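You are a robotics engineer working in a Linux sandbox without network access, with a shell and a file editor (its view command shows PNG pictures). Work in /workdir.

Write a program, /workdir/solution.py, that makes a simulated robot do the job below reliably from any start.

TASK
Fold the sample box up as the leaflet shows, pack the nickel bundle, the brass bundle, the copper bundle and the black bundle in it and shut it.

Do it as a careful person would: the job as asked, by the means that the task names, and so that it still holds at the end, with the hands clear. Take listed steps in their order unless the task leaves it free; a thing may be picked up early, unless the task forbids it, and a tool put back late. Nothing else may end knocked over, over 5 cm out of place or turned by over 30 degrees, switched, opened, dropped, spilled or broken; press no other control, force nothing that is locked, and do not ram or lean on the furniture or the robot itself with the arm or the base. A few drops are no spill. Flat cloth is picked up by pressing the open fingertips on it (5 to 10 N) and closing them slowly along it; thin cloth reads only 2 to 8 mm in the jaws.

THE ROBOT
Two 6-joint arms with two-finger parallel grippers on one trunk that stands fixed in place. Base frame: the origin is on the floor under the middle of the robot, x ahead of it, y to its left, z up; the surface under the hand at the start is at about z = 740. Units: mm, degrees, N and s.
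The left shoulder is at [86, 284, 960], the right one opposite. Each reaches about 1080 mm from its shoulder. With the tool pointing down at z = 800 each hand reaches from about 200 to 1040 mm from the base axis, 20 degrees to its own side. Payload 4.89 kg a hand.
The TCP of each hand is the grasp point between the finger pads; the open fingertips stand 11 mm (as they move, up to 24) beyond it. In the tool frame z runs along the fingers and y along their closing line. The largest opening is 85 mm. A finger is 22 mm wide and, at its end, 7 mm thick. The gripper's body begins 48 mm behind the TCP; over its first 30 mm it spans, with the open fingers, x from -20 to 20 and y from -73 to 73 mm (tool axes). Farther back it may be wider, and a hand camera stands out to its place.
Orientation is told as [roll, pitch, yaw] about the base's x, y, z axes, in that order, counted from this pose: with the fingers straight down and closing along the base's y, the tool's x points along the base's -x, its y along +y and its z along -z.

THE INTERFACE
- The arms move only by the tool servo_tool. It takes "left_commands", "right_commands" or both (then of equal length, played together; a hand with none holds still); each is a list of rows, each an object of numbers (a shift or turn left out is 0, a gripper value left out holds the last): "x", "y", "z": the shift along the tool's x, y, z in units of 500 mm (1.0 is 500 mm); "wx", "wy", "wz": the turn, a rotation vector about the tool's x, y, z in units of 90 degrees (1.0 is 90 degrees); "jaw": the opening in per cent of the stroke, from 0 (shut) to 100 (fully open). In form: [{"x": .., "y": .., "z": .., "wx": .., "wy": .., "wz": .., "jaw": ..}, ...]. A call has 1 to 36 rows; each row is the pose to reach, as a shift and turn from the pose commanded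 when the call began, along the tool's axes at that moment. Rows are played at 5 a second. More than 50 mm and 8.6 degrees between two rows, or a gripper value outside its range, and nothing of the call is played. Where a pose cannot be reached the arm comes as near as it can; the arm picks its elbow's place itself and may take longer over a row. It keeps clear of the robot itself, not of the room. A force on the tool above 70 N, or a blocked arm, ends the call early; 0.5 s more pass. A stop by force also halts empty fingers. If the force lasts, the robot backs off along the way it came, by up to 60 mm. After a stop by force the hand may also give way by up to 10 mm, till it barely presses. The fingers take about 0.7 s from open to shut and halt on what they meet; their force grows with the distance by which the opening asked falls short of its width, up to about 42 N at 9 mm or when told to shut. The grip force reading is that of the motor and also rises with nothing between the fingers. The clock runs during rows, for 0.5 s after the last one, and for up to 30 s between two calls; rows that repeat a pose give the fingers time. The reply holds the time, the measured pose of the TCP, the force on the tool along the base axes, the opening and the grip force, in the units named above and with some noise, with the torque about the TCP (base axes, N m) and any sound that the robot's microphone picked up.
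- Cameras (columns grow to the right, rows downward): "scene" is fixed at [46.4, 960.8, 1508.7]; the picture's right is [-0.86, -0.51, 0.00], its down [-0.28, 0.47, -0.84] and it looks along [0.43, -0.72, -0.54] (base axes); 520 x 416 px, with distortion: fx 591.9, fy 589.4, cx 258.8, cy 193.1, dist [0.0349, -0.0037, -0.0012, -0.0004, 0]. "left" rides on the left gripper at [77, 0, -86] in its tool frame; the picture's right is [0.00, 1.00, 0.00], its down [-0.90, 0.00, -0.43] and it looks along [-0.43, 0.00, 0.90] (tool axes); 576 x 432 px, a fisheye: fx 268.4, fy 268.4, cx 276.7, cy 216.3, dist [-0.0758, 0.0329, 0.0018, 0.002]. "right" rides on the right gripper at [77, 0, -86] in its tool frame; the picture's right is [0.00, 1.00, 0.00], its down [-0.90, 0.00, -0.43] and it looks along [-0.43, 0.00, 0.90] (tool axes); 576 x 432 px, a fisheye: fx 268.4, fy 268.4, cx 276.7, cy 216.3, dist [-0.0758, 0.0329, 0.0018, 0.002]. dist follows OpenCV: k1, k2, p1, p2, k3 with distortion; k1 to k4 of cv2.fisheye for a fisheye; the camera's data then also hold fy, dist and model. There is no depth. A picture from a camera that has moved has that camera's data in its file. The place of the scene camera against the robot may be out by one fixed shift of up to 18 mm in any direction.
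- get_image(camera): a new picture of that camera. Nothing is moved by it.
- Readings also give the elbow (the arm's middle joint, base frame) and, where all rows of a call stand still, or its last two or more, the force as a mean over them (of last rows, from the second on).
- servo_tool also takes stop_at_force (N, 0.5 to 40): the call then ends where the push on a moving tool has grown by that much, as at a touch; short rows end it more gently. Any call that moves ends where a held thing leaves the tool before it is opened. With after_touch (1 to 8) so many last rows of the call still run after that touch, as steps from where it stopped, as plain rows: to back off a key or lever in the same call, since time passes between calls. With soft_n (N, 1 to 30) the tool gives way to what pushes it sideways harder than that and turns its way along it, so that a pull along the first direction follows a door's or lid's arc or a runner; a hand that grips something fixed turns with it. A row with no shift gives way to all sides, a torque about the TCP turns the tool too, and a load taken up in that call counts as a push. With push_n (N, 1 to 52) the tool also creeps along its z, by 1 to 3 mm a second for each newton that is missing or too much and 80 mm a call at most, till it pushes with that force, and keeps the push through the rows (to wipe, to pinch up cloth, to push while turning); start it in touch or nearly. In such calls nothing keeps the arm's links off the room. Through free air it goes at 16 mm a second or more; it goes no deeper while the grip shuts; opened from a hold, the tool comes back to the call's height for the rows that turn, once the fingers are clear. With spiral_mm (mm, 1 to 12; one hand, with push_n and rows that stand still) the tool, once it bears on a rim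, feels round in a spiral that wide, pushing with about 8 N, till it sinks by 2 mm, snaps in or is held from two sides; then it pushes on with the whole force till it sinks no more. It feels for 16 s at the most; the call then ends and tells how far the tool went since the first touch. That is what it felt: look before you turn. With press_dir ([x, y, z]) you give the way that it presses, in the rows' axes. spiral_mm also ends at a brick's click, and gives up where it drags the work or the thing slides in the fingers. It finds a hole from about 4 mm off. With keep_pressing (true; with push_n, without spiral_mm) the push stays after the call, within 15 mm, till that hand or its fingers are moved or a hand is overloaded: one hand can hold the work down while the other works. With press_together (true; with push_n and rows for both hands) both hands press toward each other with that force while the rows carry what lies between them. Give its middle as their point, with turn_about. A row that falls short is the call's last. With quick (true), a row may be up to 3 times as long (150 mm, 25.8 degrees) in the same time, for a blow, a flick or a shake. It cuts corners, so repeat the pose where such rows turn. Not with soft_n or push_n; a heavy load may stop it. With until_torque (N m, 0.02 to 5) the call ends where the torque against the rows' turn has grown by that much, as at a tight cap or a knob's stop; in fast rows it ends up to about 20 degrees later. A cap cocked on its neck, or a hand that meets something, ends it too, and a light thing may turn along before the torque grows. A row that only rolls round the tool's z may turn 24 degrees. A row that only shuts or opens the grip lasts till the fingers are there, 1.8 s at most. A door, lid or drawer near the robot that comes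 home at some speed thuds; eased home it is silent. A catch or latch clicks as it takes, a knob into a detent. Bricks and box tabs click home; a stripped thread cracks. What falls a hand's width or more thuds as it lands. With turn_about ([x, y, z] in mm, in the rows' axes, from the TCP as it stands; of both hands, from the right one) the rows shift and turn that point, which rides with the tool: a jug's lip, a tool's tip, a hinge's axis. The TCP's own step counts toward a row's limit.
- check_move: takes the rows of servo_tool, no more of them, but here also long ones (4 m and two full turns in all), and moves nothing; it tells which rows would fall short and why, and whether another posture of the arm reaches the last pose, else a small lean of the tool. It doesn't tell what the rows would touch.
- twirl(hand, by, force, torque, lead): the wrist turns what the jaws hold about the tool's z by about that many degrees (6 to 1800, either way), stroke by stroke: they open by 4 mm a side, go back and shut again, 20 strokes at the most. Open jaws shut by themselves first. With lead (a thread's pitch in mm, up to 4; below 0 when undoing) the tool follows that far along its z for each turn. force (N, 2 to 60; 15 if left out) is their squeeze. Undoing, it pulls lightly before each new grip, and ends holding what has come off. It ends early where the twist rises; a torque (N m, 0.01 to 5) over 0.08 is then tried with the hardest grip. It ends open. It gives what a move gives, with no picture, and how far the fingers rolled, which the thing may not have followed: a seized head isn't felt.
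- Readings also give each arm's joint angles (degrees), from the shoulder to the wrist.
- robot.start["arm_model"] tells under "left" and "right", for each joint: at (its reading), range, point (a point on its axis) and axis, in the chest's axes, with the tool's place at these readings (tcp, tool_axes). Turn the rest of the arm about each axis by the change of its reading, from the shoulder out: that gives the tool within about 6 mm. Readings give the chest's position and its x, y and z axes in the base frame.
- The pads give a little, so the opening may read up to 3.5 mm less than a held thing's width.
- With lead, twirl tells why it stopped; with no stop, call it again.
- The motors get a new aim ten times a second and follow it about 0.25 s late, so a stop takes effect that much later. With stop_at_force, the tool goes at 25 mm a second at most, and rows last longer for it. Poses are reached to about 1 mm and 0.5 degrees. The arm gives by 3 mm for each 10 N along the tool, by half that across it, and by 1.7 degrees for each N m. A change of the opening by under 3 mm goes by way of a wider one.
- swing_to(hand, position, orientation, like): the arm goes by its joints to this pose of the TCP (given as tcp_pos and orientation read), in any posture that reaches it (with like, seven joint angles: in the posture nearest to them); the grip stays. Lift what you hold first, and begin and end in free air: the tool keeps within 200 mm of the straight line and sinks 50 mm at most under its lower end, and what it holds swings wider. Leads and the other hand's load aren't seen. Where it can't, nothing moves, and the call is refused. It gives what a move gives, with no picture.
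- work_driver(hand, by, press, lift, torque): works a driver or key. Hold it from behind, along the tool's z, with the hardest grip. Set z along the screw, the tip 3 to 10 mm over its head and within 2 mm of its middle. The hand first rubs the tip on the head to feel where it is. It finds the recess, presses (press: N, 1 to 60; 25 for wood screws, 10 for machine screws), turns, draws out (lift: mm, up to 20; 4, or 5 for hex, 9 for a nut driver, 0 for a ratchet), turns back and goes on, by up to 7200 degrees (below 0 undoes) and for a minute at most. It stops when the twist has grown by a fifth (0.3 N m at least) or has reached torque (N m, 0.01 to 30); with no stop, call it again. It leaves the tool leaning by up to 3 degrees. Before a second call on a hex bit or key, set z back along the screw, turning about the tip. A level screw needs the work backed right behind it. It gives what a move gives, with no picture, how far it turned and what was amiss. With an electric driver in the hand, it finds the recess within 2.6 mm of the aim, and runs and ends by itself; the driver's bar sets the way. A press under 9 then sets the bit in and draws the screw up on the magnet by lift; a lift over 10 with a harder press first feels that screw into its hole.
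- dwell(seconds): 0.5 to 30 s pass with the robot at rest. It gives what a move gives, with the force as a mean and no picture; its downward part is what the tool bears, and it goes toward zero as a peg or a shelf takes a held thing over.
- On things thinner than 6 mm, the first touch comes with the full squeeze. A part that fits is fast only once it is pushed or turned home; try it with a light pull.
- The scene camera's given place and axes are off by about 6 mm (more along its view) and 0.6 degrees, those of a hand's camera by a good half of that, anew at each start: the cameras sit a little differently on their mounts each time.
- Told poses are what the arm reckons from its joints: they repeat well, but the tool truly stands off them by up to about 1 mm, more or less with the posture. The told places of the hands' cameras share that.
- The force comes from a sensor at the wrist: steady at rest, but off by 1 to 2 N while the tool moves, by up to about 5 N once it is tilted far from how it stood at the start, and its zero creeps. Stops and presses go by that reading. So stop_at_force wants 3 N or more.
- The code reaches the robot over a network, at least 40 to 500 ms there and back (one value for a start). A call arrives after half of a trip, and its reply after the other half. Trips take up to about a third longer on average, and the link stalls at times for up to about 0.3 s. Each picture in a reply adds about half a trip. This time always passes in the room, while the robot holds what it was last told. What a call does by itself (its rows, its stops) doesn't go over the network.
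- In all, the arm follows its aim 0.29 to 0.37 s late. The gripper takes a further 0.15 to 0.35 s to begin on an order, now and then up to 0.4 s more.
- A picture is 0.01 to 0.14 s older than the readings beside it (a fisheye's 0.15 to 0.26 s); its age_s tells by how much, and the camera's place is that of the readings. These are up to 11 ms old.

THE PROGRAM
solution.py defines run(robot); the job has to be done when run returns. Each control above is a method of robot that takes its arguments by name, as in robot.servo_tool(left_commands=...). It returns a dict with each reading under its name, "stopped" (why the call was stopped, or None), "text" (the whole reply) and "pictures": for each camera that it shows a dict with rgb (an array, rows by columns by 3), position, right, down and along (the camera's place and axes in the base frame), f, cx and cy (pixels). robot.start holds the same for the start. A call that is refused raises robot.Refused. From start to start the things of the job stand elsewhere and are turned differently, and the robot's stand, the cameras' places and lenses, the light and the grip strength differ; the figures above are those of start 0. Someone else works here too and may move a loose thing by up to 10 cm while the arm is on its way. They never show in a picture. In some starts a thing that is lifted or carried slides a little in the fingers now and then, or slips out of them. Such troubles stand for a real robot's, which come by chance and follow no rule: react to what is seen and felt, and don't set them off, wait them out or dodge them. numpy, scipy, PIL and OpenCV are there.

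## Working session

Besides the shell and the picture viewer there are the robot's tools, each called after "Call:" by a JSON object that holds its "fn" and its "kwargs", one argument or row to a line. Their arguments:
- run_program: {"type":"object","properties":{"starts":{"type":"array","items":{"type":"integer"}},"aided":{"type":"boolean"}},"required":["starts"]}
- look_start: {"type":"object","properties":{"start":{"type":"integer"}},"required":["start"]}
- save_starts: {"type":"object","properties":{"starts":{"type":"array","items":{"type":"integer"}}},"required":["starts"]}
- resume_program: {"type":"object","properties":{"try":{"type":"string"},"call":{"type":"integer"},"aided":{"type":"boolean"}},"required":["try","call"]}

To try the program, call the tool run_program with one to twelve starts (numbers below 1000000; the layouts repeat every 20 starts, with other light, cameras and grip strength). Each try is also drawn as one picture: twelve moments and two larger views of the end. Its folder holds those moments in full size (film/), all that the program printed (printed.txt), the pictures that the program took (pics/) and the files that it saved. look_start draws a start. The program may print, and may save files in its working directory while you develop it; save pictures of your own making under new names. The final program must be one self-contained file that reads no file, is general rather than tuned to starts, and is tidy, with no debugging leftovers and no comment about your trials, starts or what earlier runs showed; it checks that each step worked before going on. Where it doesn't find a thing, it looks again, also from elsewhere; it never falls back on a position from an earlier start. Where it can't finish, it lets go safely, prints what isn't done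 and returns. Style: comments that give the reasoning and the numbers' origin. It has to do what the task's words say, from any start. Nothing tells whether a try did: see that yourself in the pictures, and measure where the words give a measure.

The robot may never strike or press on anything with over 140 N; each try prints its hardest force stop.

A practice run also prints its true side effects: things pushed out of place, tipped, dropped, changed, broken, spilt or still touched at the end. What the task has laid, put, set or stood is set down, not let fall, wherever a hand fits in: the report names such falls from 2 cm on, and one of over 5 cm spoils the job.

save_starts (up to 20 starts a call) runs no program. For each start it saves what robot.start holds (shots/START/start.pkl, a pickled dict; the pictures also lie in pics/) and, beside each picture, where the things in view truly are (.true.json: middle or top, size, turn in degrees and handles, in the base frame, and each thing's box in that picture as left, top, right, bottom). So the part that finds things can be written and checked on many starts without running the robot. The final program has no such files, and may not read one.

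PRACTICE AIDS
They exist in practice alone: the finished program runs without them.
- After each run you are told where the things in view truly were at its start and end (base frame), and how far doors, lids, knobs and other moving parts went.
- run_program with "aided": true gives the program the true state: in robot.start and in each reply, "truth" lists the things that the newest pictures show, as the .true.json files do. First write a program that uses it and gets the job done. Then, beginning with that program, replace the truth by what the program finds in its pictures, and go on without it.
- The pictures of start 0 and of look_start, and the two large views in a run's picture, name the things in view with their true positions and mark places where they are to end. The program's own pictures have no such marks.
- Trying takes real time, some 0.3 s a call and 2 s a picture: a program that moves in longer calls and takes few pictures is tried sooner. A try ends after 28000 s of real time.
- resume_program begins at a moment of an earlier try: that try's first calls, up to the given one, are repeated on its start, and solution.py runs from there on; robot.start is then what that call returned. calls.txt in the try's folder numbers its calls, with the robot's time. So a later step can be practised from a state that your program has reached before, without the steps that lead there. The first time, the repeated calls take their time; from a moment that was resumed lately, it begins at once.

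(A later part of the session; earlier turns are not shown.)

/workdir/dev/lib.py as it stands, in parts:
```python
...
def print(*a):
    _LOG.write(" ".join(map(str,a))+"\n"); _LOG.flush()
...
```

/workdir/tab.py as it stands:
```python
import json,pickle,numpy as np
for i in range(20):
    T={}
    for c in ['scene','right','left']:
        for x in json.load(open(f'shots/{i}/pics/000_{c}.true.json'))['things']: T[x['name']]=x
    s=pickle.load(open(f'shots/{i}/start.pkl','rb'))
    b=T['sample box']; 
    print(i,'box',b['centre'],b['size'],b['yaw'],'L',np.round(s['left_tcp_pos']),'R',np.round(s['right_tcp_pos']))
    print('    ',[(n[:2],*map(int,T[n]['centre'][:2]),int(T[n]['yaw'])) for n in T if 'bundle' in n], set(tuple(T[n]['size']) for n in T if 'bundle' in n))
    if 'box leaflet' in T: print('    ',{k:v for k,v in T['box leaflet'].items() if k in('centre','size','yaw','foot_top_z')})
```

```bash
cd /workdir; ./L
```

```text
/workdir/runs/015_start14/
edge z 0.6 f 13.0 at -0.3 cmd -4.4 1
#61 156s/232 lift | L e(-0.3,-2.3,2.7) F(1.8,-6.8,7.4) j0 | LS=68 RS=68 LFE=88 RFE=89 LBE=89 RBE=88 WT=16 IW=53 box=412,66,741,y-179,t0  
#62 158s/236 rel | L e(0.0,-0.3,-0.5) F(0.2,1.0,-0.1) j0 | WT=4 IW=23  
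{'name': 'sample box inner wall', 'centre': [410.0, 203.0, 752.0], 'handles': [[410.0, 215.0, 758.0]], 'moves': 'turns', 'axis': [1.0, 0.01, 0.0], 'pivot': [411.0, 185.0, 742.0], 'now': 23.2, 'shut_open': [90.0, 0.0]}
#63 160s/240 go | L e(0.4,0.2,-0.4) F(0.0,0.2,0.2) j0 |   
#64 162s/242 a15 | L e(-0.4,-2.4,-0.1) F(0.8,-6.8,2.5) j0 | WT=5 IW=24  
#65 163s/244 a25 | L e(-0.2,-0.8,-0.3) F(1.0,-2.4,0.4) j0 | FW=3 WT=10 IW=34  
#66 165s/246 a35 | L e(-0.1,-0.7,-0.9) F(-0.2,-0.9,-0.1) j0 | FW=9 WT=12 IW=39  
#67 166s/249 a45 | L e(-0.2,-0.6,-0.5) F(0.2,-1.3,-0.5) j0 | FW=17 WT=14 IW=42  
#68 168s/252 a55 | L e(-0.1,-0.4,-0.7) F(1.2,-1.5,-0.9) j0 | FW=25 WT=16 IW=46  
#69 169s/254 a65 | L e(-0.2,-1.2,-0.2) F(0.7,-3.8,1.5) j0 | FW=34 WT=18 IW=50  
#70 171s/256 a75 | L e(-0.1,-0.5,0.8) F(0.4,-3.0,3.0) j0 | FW=45 WT=19 IW=55  
#71 172s/258 a85 | L e(-0.0,-0.2,0.8) F(0.9,-2.5,4.0) j0 | FW=57 IW=60 box=413,66,741,y-179,t0  
#72 174s/260 a95 | L e(0.1,-0.5,0.9) F(0.6,-1.7,3.2) j0 | FW=68 IW=63  
#73 175s/263 -55,64 | L e(-0.1,-0.4,0.4) F(0.5,-1.2,2.5) j0 | FW=77 WT=17 IW=58  
#74 176s/265 -48,61 | L e(-0.2,-0.2,1.3) F(2.2,-0.9,4.9) j0 | LFE=95 RFE=95 FW=83  
#75 177s/267 -42,56 | L e(-0.2,0.8,3.1) F(1.0,0.6,8.2) j0 | LS=70 RS=70 LFE=106 RFE=106 FW=90  
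#76 179s/269 -36,50 | L e(-0.3,1.1,4.8) F(4.2,0.5,14.2) j0 | LS=73 RS=73 LFE=117 RFE=117 FW=97 IW=60  
#77 180s/271 -32,46 | L e(-0.3,-1.8,7.3) F(5.0,-8.7,23.4) j0 | LS=74 RS=74 LFE=119 RFE=119 WT=20 IW=58  
#78 185s/279 dwell | LS=76 RS=76 LFE=122 RFE=122 FW=96 WT=25  
#79 look left 
#80 look scene 
#81 189s/290 rel | L e(0.2,-0.0,-0.7) F(0.4,0.4,-0.2) j0 | LFE=88 RFE=89 FW=55 WT=11 IW=32  
```

```bash
cd /workdir; ls; ls runs; cat dev/lib.py; cat dev/prim.py; cat dev/e4.py; cat dev/e5.py; cat dev/mk dev/L dev/M; cat cam.py
```

```text
L
M
cam.py
dev
geo.py
pics
runs
shots
solution.py
start0
tab.py
002_start11
003_start11
004_start14
005_start14
006_start14
007_start14
008_start14
009_start14
010_start14
011_start14
012_start14
013_start14
014_start14
015_start14
import numpy as np, json, pickle, time
T0=time.time()
from scipy.spatial.transform import Rotation as Rot
np.set_printoptions(precision=1,suppress=True,linewidth=200)
_LOG=open("log.txt","w")
def print(*a):
    _LOG.write(" ".join(map(str,a))+"\n"); _LOG.flush()
R0=np.diag([-1.,1.,-1.])
UP=np.array([0,0,1.])
def unit(v):
    v=np.asarray(v,float); return v/np.linalg.norm(v)
def rpy2R(o): return Rot.from_euler('xyz',o,degrees=True).as_matrix()@R0
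def R2rpy(R): return Rot.from_matrix(R@R0).as_euler('xyz',degrees=True)
def rot(axis,deg): return Rot.from_rotvec(unit(axis)*np.radians(deg)).as_matrix()
def axes(z,x):
    z=unit(z); x=np.asarray(x,float); x=unit(x-z*(x@z)); return np.column_stack([x,np.cross(z,x),z])
def ang(A,B): return np.degrees(Rot.from_matrix(A.T@B).magnitude())
SHORT={'left side':'LS','right side':'RS','left front ear':'LFE','right front ear':'RFE','left back ear':'LBE','right back ear':'RBE','front wall':'FW','wall top':'WT','inner wall':'IW','back wall':'BW','lid':'LID','left lid wing':'LW','right lid wing':'RW','lid flap':'FLAP'}
class Rig:
    def __init__(s,robot):
        s.robot=robot; s.r=robot.start; s.n=0; s.T={}; s.quiet=False
        s.cmd={}
        s.take(robot.start)
        for h in('left','right'): s.sync(h)
        s.hist={}
        if RESUME:
            s.hist=pickle.load(open(RESUME[0],'rb')); s.n=RESUME[1]; s.cmd,s.o,s.B=s.hist[s.n]
            s.hist={k:v for k,v in s.hist.items() if k<=s.n}
    def save(s):
        s.hist[s.n]=(dict(s.cmd),getattr(s,'o',None),getattr(s,'B',None)); pickle.dump(s.hist,open('state.pkl','wb'))
    def take(s,r):
        if 'time_s' in r: s.r=r
        s.new={}
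        for t in r.get('truth',[]) or []: s.T[t['name']]=t; s.new[t['name']]=t
    def pose(s,h): return np.array(s.r[h+'_tcp_pos'],float),rpy2R(s.r[h+'_orientation'])
    def force(s,h): return np.array(s.r[h+'_contact_force'],float)
    def sync(s,h): s.cmd[h]=s.pose(h)
    def state(s):
        b=s.new.get('sample box')
        cur={v:round(s.new['sample box '+k]['now']) for k,v in SHORT.items() if 'sample box '+k in s.new}
        if b is not None: cur['box']='%d,%d,%d,y%.0f,t%.0f'%(*b['centre'],b['yaw'],b['tilt'])
        last=s.__dict__.setdefault('last',{})
        o=' '.join('%s=%s'%(k,v) for k,v in cur.items() if last.get(k,0)!=v); last.update(cur)
        return o
    def log(s,tag,hs):
        s.save()
        if s.quiet: return
        o='#%d %.0fs/%.0f %s'%(s.n,s.r['time_s'],time.time()-T0,tag)
        for h in hs:
            p,R=s.pose(h); B=getattr(s,'B',np.eye(3)); f=lambda v:','.join('%.1f'%x for x in v); o+=' | %s e(%s) F(%s) j%.0f'%(h[0].upper(),f((p-s.cmd[h][0])@B),f(s.force(h)@B),s.r[h+'_opening'])
        print(o,'|',s.state(),('STOP '+str(s.r['stopped'])[8:70]) if s.r['stopped'] else '',' '.join(l for l in s.r['text'].split('\n') if 'sound' in l or 'hear' in l))
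    def swing(s,h,p,R,**k):
        s.n+=1; s.take(s.robot.swing_to(hand=h,position=[float(v) for v in p],orientation=[float(v) for v in R2rpy(R)],**k)); s.cmd[h]=(np.array(p,float),R); s.log('swing',[h])
    def row(s,h,p,R,jaw=None):
        pc,Rc=s.cmd[h]; d=Rc.T@(p-pc)/500; w=Rot.from_matrix(Rc.T@R).as_rotvec()/(np.pi/2)
        r=dict(zip(('x','y','z','wx','wy','wz'),map(float,np.r_[d,w])))
        if jaw is not None: r['jaw']=float(jaw)
        return r
    def line(s,a,b,step=25,turn=7,n=None):
        n=n or max(1,int(np.ceil(max(np.linalg.norm(b[0]-a[0])/step,ang(a[1],b[1])/turn))))
        w=Rot.from_matrix(a[1].T@b[1]).as_rotvec()
        return [(a[0]+(b[0]-a[0])*t,a[1]@Rot.from_rotvec(w*t).as_matrix())+tuple(b[2:]) for t in np.arange(1,n+1)/n]
    def play(s,paths,tag='',**k):
        n=max(map(len,paths.values())); paths={h:list(p)+[p[-1]]*(n-len(p)) for h,p in paths.items()}
        for i in range(0,n,36):
            s.n+=1
            s.take(s.robot.servo_tool(**{h+'_commands':[s.row(h,*w) for w in p[i:i+36]] for h,p in paths.items()},**k))
            for h,p in paths.items():
                s.cmd[h]=p[i:i+36][-1][:2]
            s.log(tag,['left','right'] if getattr(s,'both',0) else list(paths))
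            if s.r['stopped']:
                for h in paths: s.sync(h)
                s.save()
                return False
        return True
    def go(s,h,*ws,step=25,turn=7,tag='go',**k):
        path=[];a=s.cmd[h]
        for w in ws:
            w=(np.array(w[0],float),)+tuple(w[1:]); path+=s.line(a,w,step,turn); a=w
        return s.play({h:path},tag,**k)
    def jaw(s,h,j): return s.play({h:[s.cmd[h]+(j,)]},'jaw')
    def dwell(s,t,tag='dwell'):
        s.n+=1; s.take(s.robot.dwell(seconds=t)); s.log(tag,['left','right'] if getattr(s,'both',0) else [])
    def look(s,c):
        s.n+=1; r=s.robot.get_image(camera=c); s.take(r); s.save(); print('#%d look %s'%(s.n,c),s.state()); return r['pictures'][c]
    def check(s,h,p,R):
        s.n+=1; return s.robot.check_move(**{h+'_commands':[s.row(h,np.array(p,float),R)]})
    def frame(s):
        b=s.T['sample box']; s.o=np.array([b['centre'][0],b['centre'][1],740.]); s.B=rot(UP,b['yaw'])
    def P(s,*p): return s.o+s.B@np.array(p,float)
    def V(s,*v): return s.B@np.array(v,float)

def tip(p,R,T=23.5): return (np.asarray(p,float)-R[:,2]*T,R)
K=2.8
def reach(w): return 10.4+np.sqrt(57.5**2-(w/2-5.5)**2)-44
def pin(g,h,x,y,lean,n=36):
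    R=axes(g.V(0,lean,-1),g.V(0,-np.sign(lean),0))
    g.quiet=1
    g.swing(h,*tip(g.P(x,y,110),R))
    g.go(h,tip(g.P(x,y,15),R),tip(g.P(x,y,7),R))
    g.quiet=0
    press(g,h,n)
def press(g,h,n=32):
    p,R=g.cmd[h]
    g.play({h:[g.cmd[h]]*6},'press',push_n=n,keep_pressing=True,press_dir=[float(v) for v in R.T@-UP])
    g.cmd[h]=(g.pose(h)[0],R); g.save()
def unpin(g,h,dy):
    p,R=g.cmd[h]; g.go(h,(p+UP*20,R),step=10,tag='unpin'); g.cmd[h]=(g.pose(h)[0],R); g.go(h,(p+UP*110,R),(p+UP*130+g.V(0,dy,0),R),step=40,tag='unpin')
def edge_lift(g,h,edge,out,L,push,upto,R=None):
    if R is None: R=axes(-UP,out)
    half=abs(R[:,0]@out)*11+abs(R[:,1]@out)*7
    W=lambda d,z:tip(edge+out*(d+half)+UP*z,R)
    g.quiet=1
    g.swing(h,*W(7,110))
    g.go(h,W(7,6)); f0=g.force(h)
    g.go(h,W(7,-1.5),step=2,stop_at_force=3)
    z=g.cmd[h][0][2]-W(0,0)[0][2]
    g.go(h,W(-push/K*0.7,z),step=3)
    for i in range(5):
        f=(g.force(h)-f0)@out
        if f>push-1: break
        g.go(h,(g.cmd[h][0]-out*(push+0.5-f)/K,R),step=2)
    dm=(g.pose(h)[0]-W(0,0)[0])@out; dc=(g.cmd[h][0]-W(0,0)[0])@out
    print('edge z %.1f f %.1f at %.1f cmd %.1f'%(z,f,dm,dc),i)
    g.quiet=0
    r=L+dc-dm
    g.play({h:[W(dm-L+r*np.cos(t),z+r*np.sin(t)) for t in np.radians(np.arange(5,upto+1,5))]},'lift')
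    return dm
def side(g,h,s,y=30,end=55,hold=5):
    R=axes(-UP,g.V(s,0,0))
    dm=edge_lift(g,h,g.P(s*120,0,0),g.V(s,0,0),43.5,14,55)
    W=lambda x,z,y=y:tip(g.P(s*(x+11+dm),y,z),R)
    g.play({h:g.line(g.cmd[h],W(128,35,0),10)+g.line(W(128,35,0),W(123,4),10)+[W(x,max(3,np.sqrt(max(43.5**2-(x-76.5)**2,0))-15)) for x in np.linspace(122,end,20)]},'push')
    g.dwell(hold)
    g.go(h,W(100,35),W(100,110),step=15,tag='rel')
def ear(g,h,sx,sy,upto=160,r=38,hold=3):
    xh=76.5+3
    def W(b,z=None,gap=0):
        b=np.radians(b); d=np.array([-np.sin(b),np.cos(b)]); n=np.array([np.cos(b),np.sin(b)])
        c=max(0,np.cos(b))
        R=axes(g.V(-sx*0.36*c,0,-1),g.V(0,sy,0))
        p=np.array([xh,66])+r*d+n*(1.5+gap)+[7*np.clip(4*n[0],-1,1),11]
        return tip(g.P(sx*p[0],sy*p[1],z or 20-10*c),R)
    g.quiet=1
    g.swing(h,*W(0,110,18))
    g.go(h,W(0,None,18),W(0,None,4))
    g.quiet=0
    g.play({h:[W(b) for b in np.arange(0,41,8)]},'ear')
    g.play({h:[W(b) for b in np.arange(48,upto+1,8)]},'ear')
    g.dwell(hold)
    g.play({h:[W(b,gap=3) for b in np.arange(upto,69,-15)]+g.line(W(70,gap=3),W(70,100,3))},'rel')
def run(robot):
    g=Rig(robot); g.frame()
    g.play({'left':[g.cmd['left']+(0,)],'right':[g.cmd['right']+(0,)]})
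    pin(g,'left',0,-25,0.65)
    side(g,'right',-1)
    side(g,'right',1)
    g.frame()
    ear(g,'right',1,1,160)
    ear(g,'right',-1,1,160)
    g.look('left')
    unpin(g,'left',-150)
    g.frame()
    pin(g,'right',0,25,-0.6)
    ear(g,'left',1,-1,160)
    ear(g,'left',-1,-1,160)
    g.look('scene'); g.look('left'); g.look('right')
    g.frame()
    edge_lift(g,'left',g.P(0,-160,0),g.V(0,-1,0),91,6,55)
    p,R=g.cmd['left']; g.go('left',(p+g.V(0,-60,0),R))
def run(robot):
    g=Rig(robot); g.frame()
    h='left'
    dm=edge_lift(g,h,g.P(0,-160,0),g.V(0,-1,0),46,13,65)
    p,R=g.cmd[h]; g.go(h,(p+g.V(0,-40,0),R),step=10,tag='rel')
    print(g.new.get('sample box inner wall'))
    W=lambda y,z:tip(g.P(0,y-11,z),R)
    g.go(h,W(-165,35),W(-163,4),step=10)
    for a in range(15,96,10):
        t=np.radians(a); r=88-a*0.1
        g.go(h,W(-69-r*np.cos(t),max(4,r*np.sin(t)-16)),step=5,tag='a%d'%a)
    for y,z in ((-55,64),(-48,61),(-42,56),(-36,50),(-32,46)):
        g.go(h,W(y,z),step=5,tag='%d,%d'%(y,z))
    g.dwell(4); g.look('left'); g.look('scene')
    g.go(h,W(-40,70),W(-110,100),step=8,tag='rel')
#!/bin/bash
cd /workdir/dev
if [ "$1" = "-r" ]; then d=$(ls -d /workdir/runs/$2_*); H="RESUME=('$d/state.pkl',$3)"; shift 3; else H="RESUME=None"; fi
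(echo "$H"; cat lib.py "$@") > ../solution.py
import numpy as np, cv2, json
from PIL import Image
def load(p):
    c=json.load(open(p+'.json')); c['rgb']=np.array(Image.open(p+'.png').convert('RGB')); return c
def project(c,P):
    P=np.asarray(P,float); d=P-np.asarray(c['position'])
    x=d@np.asarray(c['right']);y=d@np.asarray(c['down']);z=d@np.asarray(c['along'])
    k=c['dist']
    if c['model']=='fisheye':
        r=np.hypot(x,y); t=np.arctan2(r,z); t2=t*t
        td=t*(1+t2*(k[0]+t2*(k[1]+t2*(k[2]+t2*k[3])))); s=td/np.maximum(r,1e-9)
        u,v=x*s,y*s
    else:
        a,b=x/z,y/z; r2=a*a+b*b; g=1+r2*(k[0]+r2*(k[1]+r2*k[4]))
        u=a*g+2*k[2]*a*b+k[3]*(r2+2*a*a); v=b*g+k[2]*(r2+2*b*b)+2*k[3]*a*b
    return np.stack([c['cx']+c['f']*u,c['cy']+c['fy']*v],-1)
def plane(c,o,ex,ey,xr,yr,s):
    xs=np.arange(xr[0],xr[1],1/s); ys=np.arange(yr[1],yr[0],-1/s)
    X,Y=np.meshgrid(xs,ys)
    P=np.asarray(o,float)+X[...,None]*np.asarray(ex,float)+Y[...,None]*np.asarray(ey,float)
    uv=project(c,P).astype(np.float32)
    return cv2.remap(c['rgb'],uv[...,0],uv[...,1],cv2.INTER_CUBIC)cat: dev/L: No such file or directory
cat: dev/M: No such file or directory
```

View /workdir/start0/pics/000_scene.png

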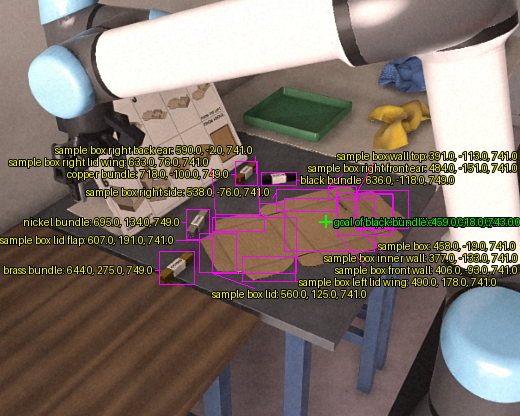

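```bash
cd /workdir; cat L M; python3 tab.py; ls pics; cat runs/015_start14/log.txt | cut -c1-200; cat runs/015_start14/calls.txt | tail -30; cat shots/14/pics/000_scene.true.json | head -c 5000
```

```text
#!/bin/bash
d=$(ls -d /workdir/runs/*/ | sort | tail -1); echo $d; cat $d/log.txt $d/printed.txt
#!/usr/bin/env python3
import sys,glob,os
from PIL import Image
d=sorted(glob.glob('/workdir/runs/*/'))[-1]
a=sys.argv[1:]
if a and a[0].startswith('@'): d=glob.glob('/workdir/runs/%s_*/'%a[0][1:])[0]; a=a[1:]
fs=[f for f in sorted(glob.glob(d+'pics/*.png')) if not os.path.basename(f).startswith('000')]
if a: fs=[fs[int(i)] for i in a]
n=min(3,len(fs)); W=Image.new('RGB',(576*n,432*((len(fs)+n-1)//n)))
for i,p in enumerate(fs): W.paste(Image.open(p),((i%n)*576,(i//n)*432)); print(os.path.basename(p))
W.save('/workdir/pics/t.png')
0 box [458.0, -19.0, 741.0] [153.0, 138.0, 3.0] -35.0 L [ 672.  402. 1006.] R [ 559. -250. 1057.]
     [('ni', 695, 134, 13), ('br', 644, 275, -3), ('co', 718, -100, 3), ('bl', 636, -118, -45)] {(17.0, 86.0, 18.0)}
1 box [464.0, -105.0, 741.0] [153.0, 138.0, 3.0] -21.0 L [ 570.  197. 1055.] R [ 650. -466. 1049.]
     [('ni', 689, 156, 87), ('br', 673, 67, 37), ('co', 654, -177, 77), ('bl', 631, -284, -102)] {(17.0, 86.0, 18.0)}
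2 box [441.0, 5.0, 741.0] [153.0, 138.0, 3.0] 176.0 L [ 626.  297. 1052.] R [ 714. -346.  998.]
     [('ni', 536, 225, -155), ('br', 590, 111, -145), ('co', 600, -64, 160), ('bl', 555, -167, 28)] {(17.0, 86.0, 18.0)}
     {'centre': [778.0, -35.0, 873.0], 'size': [420.0, 193.0, 265.0], 'yaw': -88.0, 'foot_top_z': [740.0, 1005.0]}
3 box [343.0, 58.0, 741.0] [153.0, 138.0, 3.0] 8.0 L [ 680.  336. 1031.] R [ 529. -186. 1081.]
     [('ni', 507, 214, -140), ('br', 538, -18, 57), ('co', 554, -268, -124), ('bl', 496, -168, -22)] {(17.0, 86.0, 18.0)}
     {'centre': [747.0, 39.0, 873.0], 'size': [420.0, 193.0, 265.0], 'yaw': -97.0, 'foot_top_z': [740.0, 1005.0]}
4 box [363.0, 173.0, 741.0] [153.0, 138.0, 3.0] 177.0 L [ 636.  440. 1016.] R [ 655. -178.  984.]
     [('ni', 571, 245, 24), ('br', 544, 133, -30), ('co', 531, -67, -25), ('bl', 585, -39, -178)] {(17.0, 86.0, 18.0)}
     {'centre': [734.0, 85.0, 873.0], 'size': [420.0, 193.0, 265.0], 'yaw': -86.0, 'foot_top_z': [740.0, 1005.0]}
5 box [342.0, 21.0, 741.0] [153.0, 138.0, 3.0] 159.0 L [ 530.  182. 1056.] R [ 653. -282.  965.]
     [('ni', 520, 228, -73), ('br', 549, 56, 57), ('co', 545, -91, -178), ('bl', 524, -238, -126)] {(17.0, 86.0, 18.0)}
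     {'centre': [761.0, -27.0, 873.0], 'size': [420.0, 193.0, 265.0], 'yaw': -74.0, 'foot_top_z': [740.0, 1005.0]}
6 box [383.0, -55.0, 741.0] [153.0, 138.0, 3.0] 179.0 L [542. 145. 981.] R [ 596. -260. 1034.]
     [('ni', 600, 191, 63), ('br', 575, 21, 100), ('co', 580, -63, 95), ('bl', 545, -246, -124)] {(17.0, 86.0, 18.0)}
     {'centre': [768.0, -41.0, 873.0], 'size': [420.0, 193.0, 265.0], 'yaw': -87.0, 'foot_top_z': [740.0, 1005.0]}
7 box [463.0, 38.0, 741.0] [153.0, 138.0, 3.0] -174.0 L [595. 249. 980.] R [ 609. -236.  989.]
     [('ni', 704, 108, -179), ('br', 687, -34, -136), ('co', 636, -275, -148), ('bl', 665, -164, -178)] {(17.0, 86.0, 18.0)}
     {'centre': [865.0, -107.0, 873.0], 'size': [420.0, 193.0, 265.0], 'yaw': -86.0, 'foot_top_z': [740.0, 1005.0]}
8 box [397.0, 156.0, 741.0] [153.0, 138.0, 3.0] -171.0 L [ 565.  343. 1066.] R [ 609. -136. 1036.]
     [('ni', 610, 283, 72), ('br', 592, 197, 24), ('co', 584, -35, -34), ('bl', 565, -181, -125)] {(17.0, 86.0, 18.0)}
     {'centre': [805.0, 112.0, 873.0], 'size': [420.0, 193.0, 265.0], 'yaw': -90.0, 'foot_top_z': [740.0, 1005.0]}
9 box [453.0, 95.0, 741.0] [153.0, 138.0, 3.0] -160.0 L [601. 305. 984.] R [ 623. -174. 1020.]
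     [('ni', 662, 274, -50), ('br', 707, 31, 83), ('co', 667, -75, -170), ('bl', 633, -191, -36)] {(17.0, 86.0, 18.0)}
10 box [455.0, 182.0, 741.0] [153.0, 138.0, 3.0] 172.0 L [621. 308. 988.] R [ 546. -128. 1058.]
     [('ni', 668, 4, 179), ('br', 632, 128, -63), ('co', 583, -46, 29), ('bl', 616, -153, -43)] {(17.0, 86.0, 18.0)}
11 box [336.0, 80.0, 741.0] [153.0, 138.0, 3.0] -175.0 L [ 531.  330. 1017.] R [ 549. -118. 1066.]
     [('ni', 538, 266, 164), ('br', 577, 124, 112), ('co', 522, -17, -43), ('bl', 545, -126, -115)] {(17.0, 86.0, 18.0)}
     {'centre': [770.0, 1.0, 873.0], 'size': [420.0, 193.0, 265.0], 'yaw': -79.0, 'foot_top_z': [740.0, 1005.0]}
12 box [398.0, -57.0, 741.0] [153.0, 138.0, 3.0] 158.0 L [ 537.  160. 1028.] R [ 594. -282.  985.]
     [('ni', 514, 191, -156), ('br', 639, 70, 176), ('co', 664, -49, -65), ('bl', 618, -213, 66)] {(17.0, 86.0, 18.0)}
13 box [446.0, -1.0, 741.0] [153.0, 138.0, 3.0] 153.0 L [ 542.  247. 1043.] R [ 612. -249. 1009.]
     [('ni', 673, 295, 77), ('br', 676, 54, 164), ('co', 646, -51, -164), ('bl', 590, -180, -20)] {(17.0, 86.0, 18.0)}
14 box [409.0, 65.0, 741.0] [153.0, 138.0, 3.0] -180.0 L [686. 312. 983.] R [ 657. -294. 1045.]
     [('ni', 597, 134, 169), ('br', 594, -41, 129), ('co', 669, -220, 159), ('bl', 597, -122, 66)] {(17.0, 86.0, 18.0)}
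     {'centre': [825.0, -53.0, 873.0], 'size': [420.0, 193.0, 265.0], 'yaw': -85.0, 'foot_top_z': [740.0, 1005.0]}
15 box [365.0, -40.0, 741.0] [153.0, 138.0, 3.0] 157.0 L [580. 234. 986.] R [ 530. -183. 1041.]
     [('ni', 596, 188, -13), ('br', 565, 80, 87), ('co', 619, 1, -18), ('bl', 540, -181, 23)] {(17.0, 86.0, 18.0)}
     {'centre': [780.0, -44.0, 873.0], 'size': [420.0, 193.0, 265.0], 'yaw': -85.0, 'foot_top_z': [740.0, 1005.0]}
16 box [411.0, 92.0, 741.0] [153.0, 138.0, 3.0] 160.0 L [ 650.  357. 1074.] R [ 503. -247. 1074.]
     [('ni', 607, 133, 121), ('br', 584, -4, -162), ('co', 596, -103, 77), ('bl', 565, -206, -170)] {(17.0, 86.0, 18.0)}
     {'centre': [776.0, -54.0, 873.0], 'size': [420.0, 193.0, 265.0], 'yaw': -91.0, 'foot_top_z': [740.0, 1005.0]}
17 box [323.0, -87.0, 741.0] [153.0, 138.0, 3.0] -174.0 L [673. 223. 981.] R [ 660. -378. 1036.]
     [('ni', 605, -73, 166), ('br', 496, 109, 78), ('co', 621, 100, -34), ('bl', 580, -174, 116)] {(17.0, 86.0, 18.0)}
     {'centre': [778.0, -93.0, 873.0], 'size': [420.0, 193.0, 265.0], 'yaw': -90.0, 'foot_top_z': [740.0, 1005.0]}
18 box [331.0, -7.0, 741.0] [153.0, 138.0, 3.0] 174.0 L [ 618.  187. 1030.] R [ 673. -364. 1042.]
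     [('ni', 535, 246, 132), ('br', 555, 40, -69), ('co', 578, -176, 23), ('bl', 469, -243, 158)] {(17.0, 86.0, 18.0)}
     {'centre': [775.0, 13.0, 873.0], 'size': [420.0, 193.0, 265.0], 'yaw': -81.0, 'foot_top_z': [740.0, 1005.0]}
19 box [488.0, 83.0, 741.0] [153.0, 138.0, 3.0] -164.0 L [542. 260. 982.] R [ 558. -232. 1081.]
     [('ni', 688, 46, 140), ('br', 680, -94, -148), ('co', 653, 228, 4), ('bl', 643, -199, 112)] {(17.0, 86.0, 18.0)}
all_left.png
all_right.png
all_scene.png
blank.png
leaf009.png
leaf011.png
leaf013.png
t.png
edge z 0.6 f 13.0 at -0.3 cmd -4.4 1
#61 156s/232 lift | L e(-0.3,-2.3,2.7) F(1.8,-6.8,7.4) j0 | LS=68 RS=68 LFE=88 RFE=89 LBE=89 RBE=88 WT=16 IW=53 box=412,66,741,y-179,t0  
#62 158s/236 rel | L e(0.0,-0.3,-0.5) F(0.2,1.0,-0.1) j0 | WT=4 IW=23  
{'name': 'sample box inner wall', 'centre': [410.0, 203.0, 752.0], 'handles': [[410.0, 215.0, 758.0]], 'moves': 'turns', 'axis': [1.0, 0.01, 0.0], 'pivot': [411.0, 185.0, 742.0], 'now': 23.2, 'shut_op
#63 160s/240 go | L e(0.4,0.2,-0.4) F(0.0,0.2,0.2) j0 |   
#64 162s/242 a15 | L e(-0.4,-2.4,-0.1) F(0.8,-6.8,2.5) j0 | WT=5 IW=24  
#65 163s/244 a25 | L e(-0.2,-0.8,-0.3) F(1.0,-2.4,0.4) j0 | FW=3 WT=10 IW=34  
#66 165s/246 a35 | L e(-0.1,-0.7,-0.9) F(-0.2,-0.9,-0.1) j0 | FW=9 WT=12 IW=39  
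#67 166s/249 a45 | L e(-0.2,-0.6,-0.5) F(0.2,-1.3,-0.5) j0 | FW=17 WT=14 IW=42  
#68 168s/252 a55 | L e(-0.1,-0.4,-0.7) F(1.2,-1.5,-0.9) j0 | FW=25 WT=16 IW=46  
#69 169s/254 a65 | L e(-0.2,-1.2,-0.2) F(0.7,-3.8,1.5) j0 | FW=34 WT=18 IW=50  
#70 171s/256 a75 | L e(-0.1,-0.5,0.8) F(0.4,-3.0,3.0) j0 | FW=45 WT=19 IW=55  
#71 172s/258 a85 | L e(-0.0,-0.2,0.8) F(0.9,-2.5,4.0) j0 | FW=57 IW=60 box=413,66,741,y-179,t0  
#72 174s/260 a95 | L e(0.1,-0.5,0.9) F(0.6,-1.7,3.2) j0 | FW=68 IW=63  
#73 175s/263 -55,64 | L e(-0.1,-0.4,0.4) F(0.5,-1.2,2.5) j0 | FW=77 WT=17 IW=58  
#74 176s/265 -48,61 | L e(-0.2,-0.2,1.3) F(2.2,-0.9,4.9) j0 | LFE=95 RFE=95 FW=83  
#75 177s/267 -42,56 | L e(-0.2,0.8,3.1) F(1.0,0.6,8.2) j0 | LS=70 RS=70 LFE=106 RFE=106 FW=90  
#76 179s/269 -36,50 | L e(-0.3,1.1,4.8) F(4.2,0.5,14.2) j0 | LS=73 RS=73 LFE=117 RFE=117 FW=97 IW=60  
#77 180s/271 -32,46 | L e(-0.3,-1.8,7.3) F(5.0,-8.7,23.4) j0 | LS=74 RS=74 LFE=119 RFE=119 WT=20 IW=58  
#78 185s/279 dwell | LS=76 RS=76 LFE=122 RFE=122 FW=96 WT=25  
#79 look left 
#80 look scene 
#81 189s/290 rel | L e(0.2,-0.0,-0.7) F(0.4,0.4,-0.2) j0 | LFE=88 RFE=89 FW=55 WT=11 IW=32  
52 144.2 s servo_tool
53 144.4 s get_image
54 144.8 s get_image
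55 145.2 s get_image
56 146.7 s swing_to
57 148.6 s servo_tool
58 150.3 s servo_tool
59 152.0 s servo_tool
60 153.1 s servo_tool
61 156.5 s servo_tool
62 158.4 s servo_tool
63 160.2 s servo_tool
64 161.7 s servo_tool
65 163.4 s servo_tool
66 164.8 s servo_tool
67 166.3 s servo_tool
68 167.7 s servo_tool
69 169.2 s servo_tool
70 170.7 s servo_tool
71 172.1 s servo_tool
72 173.6 s servo_tool
73 174.8 s servo_tool
74 176.1 s servo_tool
75 177.4 s servo_tool
76 178.6 s servo_tool
77 179.9 s servo_tool
78 184.6 s dwell
79 184.9 s get_image
80 185.3 s get_image
81 189.1 s servo_tool
{"time_s": 0.0, "things": [{"name": "sample box", "centre": [409.0, 65.0, 741.0], "size": [153.0, 138.0, 3.0], "yaw": -180.0, "tilt": 0, "foot_top_z": [740.0, 743.0], "box": [217, 209, 294, 289]}, {"name": "nickel bundle", "centre": [597.0, 134.0, 749.0], "size": [17.0, 86.0, 18.0], "yaw": 169.0, "tilt": 0, "foot_top_z": [740.0, 758.0], "box": [192, 161, 233, 174]}, {"name": "sample box inside", "top": [409.0, 64.0, 743.0], "size": [126.0, 101.0], "yaw": -180.0}, {"name": "brass bundle", "centre": [594.0, -41.0, 749.0], "size": [17.0, 86.0, 18.0], "yaw": 129.0, "tilt": 0, "foot_top_z": [740.0, 758.0], "box": [276, 144, 311, 176]}, {"name": "copper bundle", "centre": [669.0, -220.0, 749.0], "size": [17.0, 86.0, 18.0], "yaw": 159.0, "tilt": 0, "foot_top_z": [740.0, 758.0], "box": [347, 113, 387, 131]}, {"name": "black bundle", "centre": [597.0, -122.0, 749.0], "size": [17.0, 86.0, 18.0], "yaw": 66.0, "tilt": 0, "foot_top_z": [740.0, 758.0], "box": [321, 135, 338, 173]}, {"name": "sample box left front ear", "centre": [507.0, 158.0, 741.0], "handles": [[498.0, 179.0, 741.0]], "moves": "turns", "axis": [1.0, 0.0, 0.0], "pivot": [507.0, 131.0, 741.0], "now": -0.0, "shut_open": [90.0, 0.0], "box": [191,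 198, 218, 218]}, {"name": "box leaflet", "centre": [825.0, -53.0, 873.0], "size": [420.0, 193.0, 265.0], "yaw": -85.0, "tilt": 0, "foot_top_z": [740.0, 1005.0], "box": [174, -33, 389, 124]}, {"name": "green tray", "centre": [710.0, -510.0, 755.0], "size": [240.0, 240.0, 30.0], "yaw": -90.0, "tilt": 0, "foot_top_z": [740.0, 770.0], "box": [422, 41, 542, 145]}, {"name": "sample box inner wall", "centre": [409.0, 205.0, 741.0], "handles": [[409.0, 218.0, 741.0]], "moves": "turns", "axis": [1.0, 0.0, 0.0], "pivot": [409.0, 184.0, 741.0], "now": 0.0, "shut_open": [90.0, 0.0], "box": [172, 220, 198, 292]}, {"name": "sample box left lid wing", "centre": [497.0, -114.0, 741.0], "handles": [[508.0, -123.0, 741.0]], "moves": "turns", "axis": [0.0, -1.0, 0.0], "pivot": [481.0, -111.0, 741.0], "now": 0.0, "shut_open": [90.0, 0.0], "box": [307, 188, 361, 208]}, {"name": "sample box left side", "centre": [507.0, 65.0, 741.0], "moves": "turns", "axis": [0.0, -1.0, 0.0], "pivot": [485.0, 65.0, 741.0], "now": 0.0, "shut_open": [90.0, 0.0], "box": [217, 191, 282, 215]}, {"name": "sample box wall top", "centre": [409.0, 181.0, 741.0], "moves": "turns", "axis": [1.0, 0.0, 0.0], "pivot": [409.0, 177.0, 741.0], "now": -0.0, "shut_open": [90.0, 0.0], "box": [193, 220, 201, 290]}, {"name": "sample box front wall", "centre": [409.0, 156.0, 741.0], "moves": "turns", "axis": [1.0, 0.0, 0.0], "pivot": [409.0, 134.0, 741.0], "now": -0.0, "shut_open": [90.0, 0.0], "box": [196, 215, 223, 292]}, {"name": "sample box lid flap", "centre": [409.0, -192.0, 741.0], "handles": [[409.0, -202.0, 741.0]], "moves": "turns", "axis": [-1.0, 0.0, 0.0], "pivot": [409.0, -175.0, 741.0], "now": 0.0, "shut_open": [90.0, 0.0], "box": [365, 203, 394, 265]}, {"name": "sample box left back ear", "centre": [507.0, -25.0, 741.0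], "handles": [[498.0, -43.0, 741.0]], "moves": "turns", "axis": [-1.0, 0.0, 0.0], "pivot": [507.0, 0.0, 741.0], "now": 0.0, "shut_open": [90.0, 0.0], "box": [279, 190, 305, 208]}]}
```

```bash
cd /workdir; cat runs/013_start14/log.txt | cut -c1-220; ls runs/013_start14 runs/013_start14/film runs/013_start14/pics
```

```text
#1 2s/2  | L e(-0.3,0.2,0.3) F(0.0,0.4,-0.3) j0 | R e(0.0,0.4,0.3) F(0.3,-0.0,0.3) j0 | box=409,65,741,y-180,t0  
#4 8s/9 press | L e(0.1,0.1,1.4) F(4.5,-0.6,35.6) j0 |   
edge z 0.1 f 13.6 at -1.2 cmd -6.0 1
#10 22s/29 lift | R e(-4.0,0.6,3.5) F(-9.7,1.8,5.9) j0 | LS=54 box=409,65,741,y180,t0  
#11 28s/37 push | R e(-1.7,0.7,1.5) F(-5.7,1.2,2.3) j0 | LS=135  
#12 34s/44 dwell | LFE=-2 LBE=-2  
#13 37s/49 rel | R e(-0.3,0.7,0.0) F(-0.1,0.2,-0.3) j0 | LS=79 LFE=-1 LBE=-1  
edge z 0.1 f 14.0 at -1.9 cmd -6.2 1
#19 52s/73 lift | R e(3.9,0.3,2.0) F(12.8,3.5,9.0) j0 | RS=52 box=411,65,741,y-180,t0  
#20 58s/81 push | R e(1.3,-0.6,0.2) F(5.7,-0.9,1.5) j0 | RS=134 box=412,65,741,y-180,t0  
#21 64s/89 dwell | RS=135 RFE=-1 RBE=-1 box=412,65,741,y-179,t0  
#22 66s/93 rel | R e(-0.8,-0.4,0.0) F(0.3,0.2,0.0) j0 | RS=78  
#25 73s/102 ear | R e(0.3,0.0,0.4) F(1.0,0.4,-0.7) j0 | RS=81 RBE=40  
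#26 77s/107 ear | R e(0.4,0.3,0.2) F(-0.7,0.8,-0.1) j0 | RS=67 RBE=153  
#27 81s/112 dwell |   
#28 84s/116 rel | R e(0.6,0.6,0.4) F(0.0,0.2,-0.4) j0 | RBE=88  
#31 90s/125 ear | R e(-0.1,0.1,0.2) F(-0.6,0.5,0.0) j0 | LS=82 LBE=38  
#32 94s/131 ear | R e(0.5,-0.1,0.1) F(0.9,0.3,0.2) j0 | LS=69 LBE=155  
#33 97s/136 dwell |   
#34 100s/140 rel | R e(0.6,0.2,0.7) F(-0.1,0.2,0.0) j0 | LBE=89  
#35 look left 
#36 102s/144 unpin | L e(0.1,0.3,-12.1) F(-0.3,-1.5,0.6) j0 | box=411,66,741,y-179,t0  
#37 104s/146 unpin | L e(0.5,-0.0,0.6) F(-0.4,-0.5,1.1) j0 |   
#40 110s/153 press | R e(0.5,0.0,0.8) F(5.9,3.9,35.2) j0 |   
#43 117s/165 ear | L e(0.3,-0.1,0.0) F(0.7,1.1,-0.9) j0 | RS=80 RFE=38  
#44 121s/171 ear | L e(-0.4,0.1,0.2) F(-0.2,-0.8,0.1) j0 | RS=68 RFE=155  
#45 125s/175 dwell |   
#46 128s/179 rel | L e(0.1,-0.1,-0.0) F(0.2,0.9,-0.7) j0 | RFE=89  
#49 134s/187 ear | L e(-0.2,0.2,0.2) F(-0.7,-1.5,0.2) j0 | LS=80 LFE=40 box=412,66,741,y-179,t0  
#50 137s/193 ear | L e(-0.6,0.6,0.2) F(0.8,0.5,-0.1) j0 | LS=68 LFE=154  
#51 141s/197 dwell |   
#52 144s/202 rel | L e(0.5,-0.0,0.3) F(0.1,0.1,0.3) j0 | LFE=88  
#53 look scene 
#54 look left 
#55 look right 
edge z 0.4 f 7.6 at -0.4 cmd -2.1 1
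#61 156s/223 lift | L e(-0.3,-0.3,0.1) F(-0.0,-0.3,-0.5) j0 | FW=1  
#62 157s/225 go | L e(-0.1,0.3,-0.2) F(0.4,0.6,0.2) j0 |   
runs/013_start14:
calls.txt
film
film.png
log.txt
pics
printed.txt
solution.py
state.pkl

runs/013_start14/film:
00_0s.png
01_12s.png
02_28s.png
03_42s.png
04_58s.png
05_69s.png
06_90s.png
07_104s.png
08_117s.png
09_131s.png
10_144s.png
11_158s.png

runs/013_start14/pics:
000_left.json
000_left.png
000_right.json
000_right.png
000_scene.json
000_scene.png
049_left.json
049_left.png
073_scene.json
073_scene.png
074_left.json
074_left.png
075_right.json
075_right.png
```

```bash
cd /workdir; ./M @015; python3 -c "
from PIL import Image
a=Image.open('pics/leaf011.png'); print(a.size)"
```

```text
076_right.png
105_left.png
106_scene.png
(1760, 1360)
```

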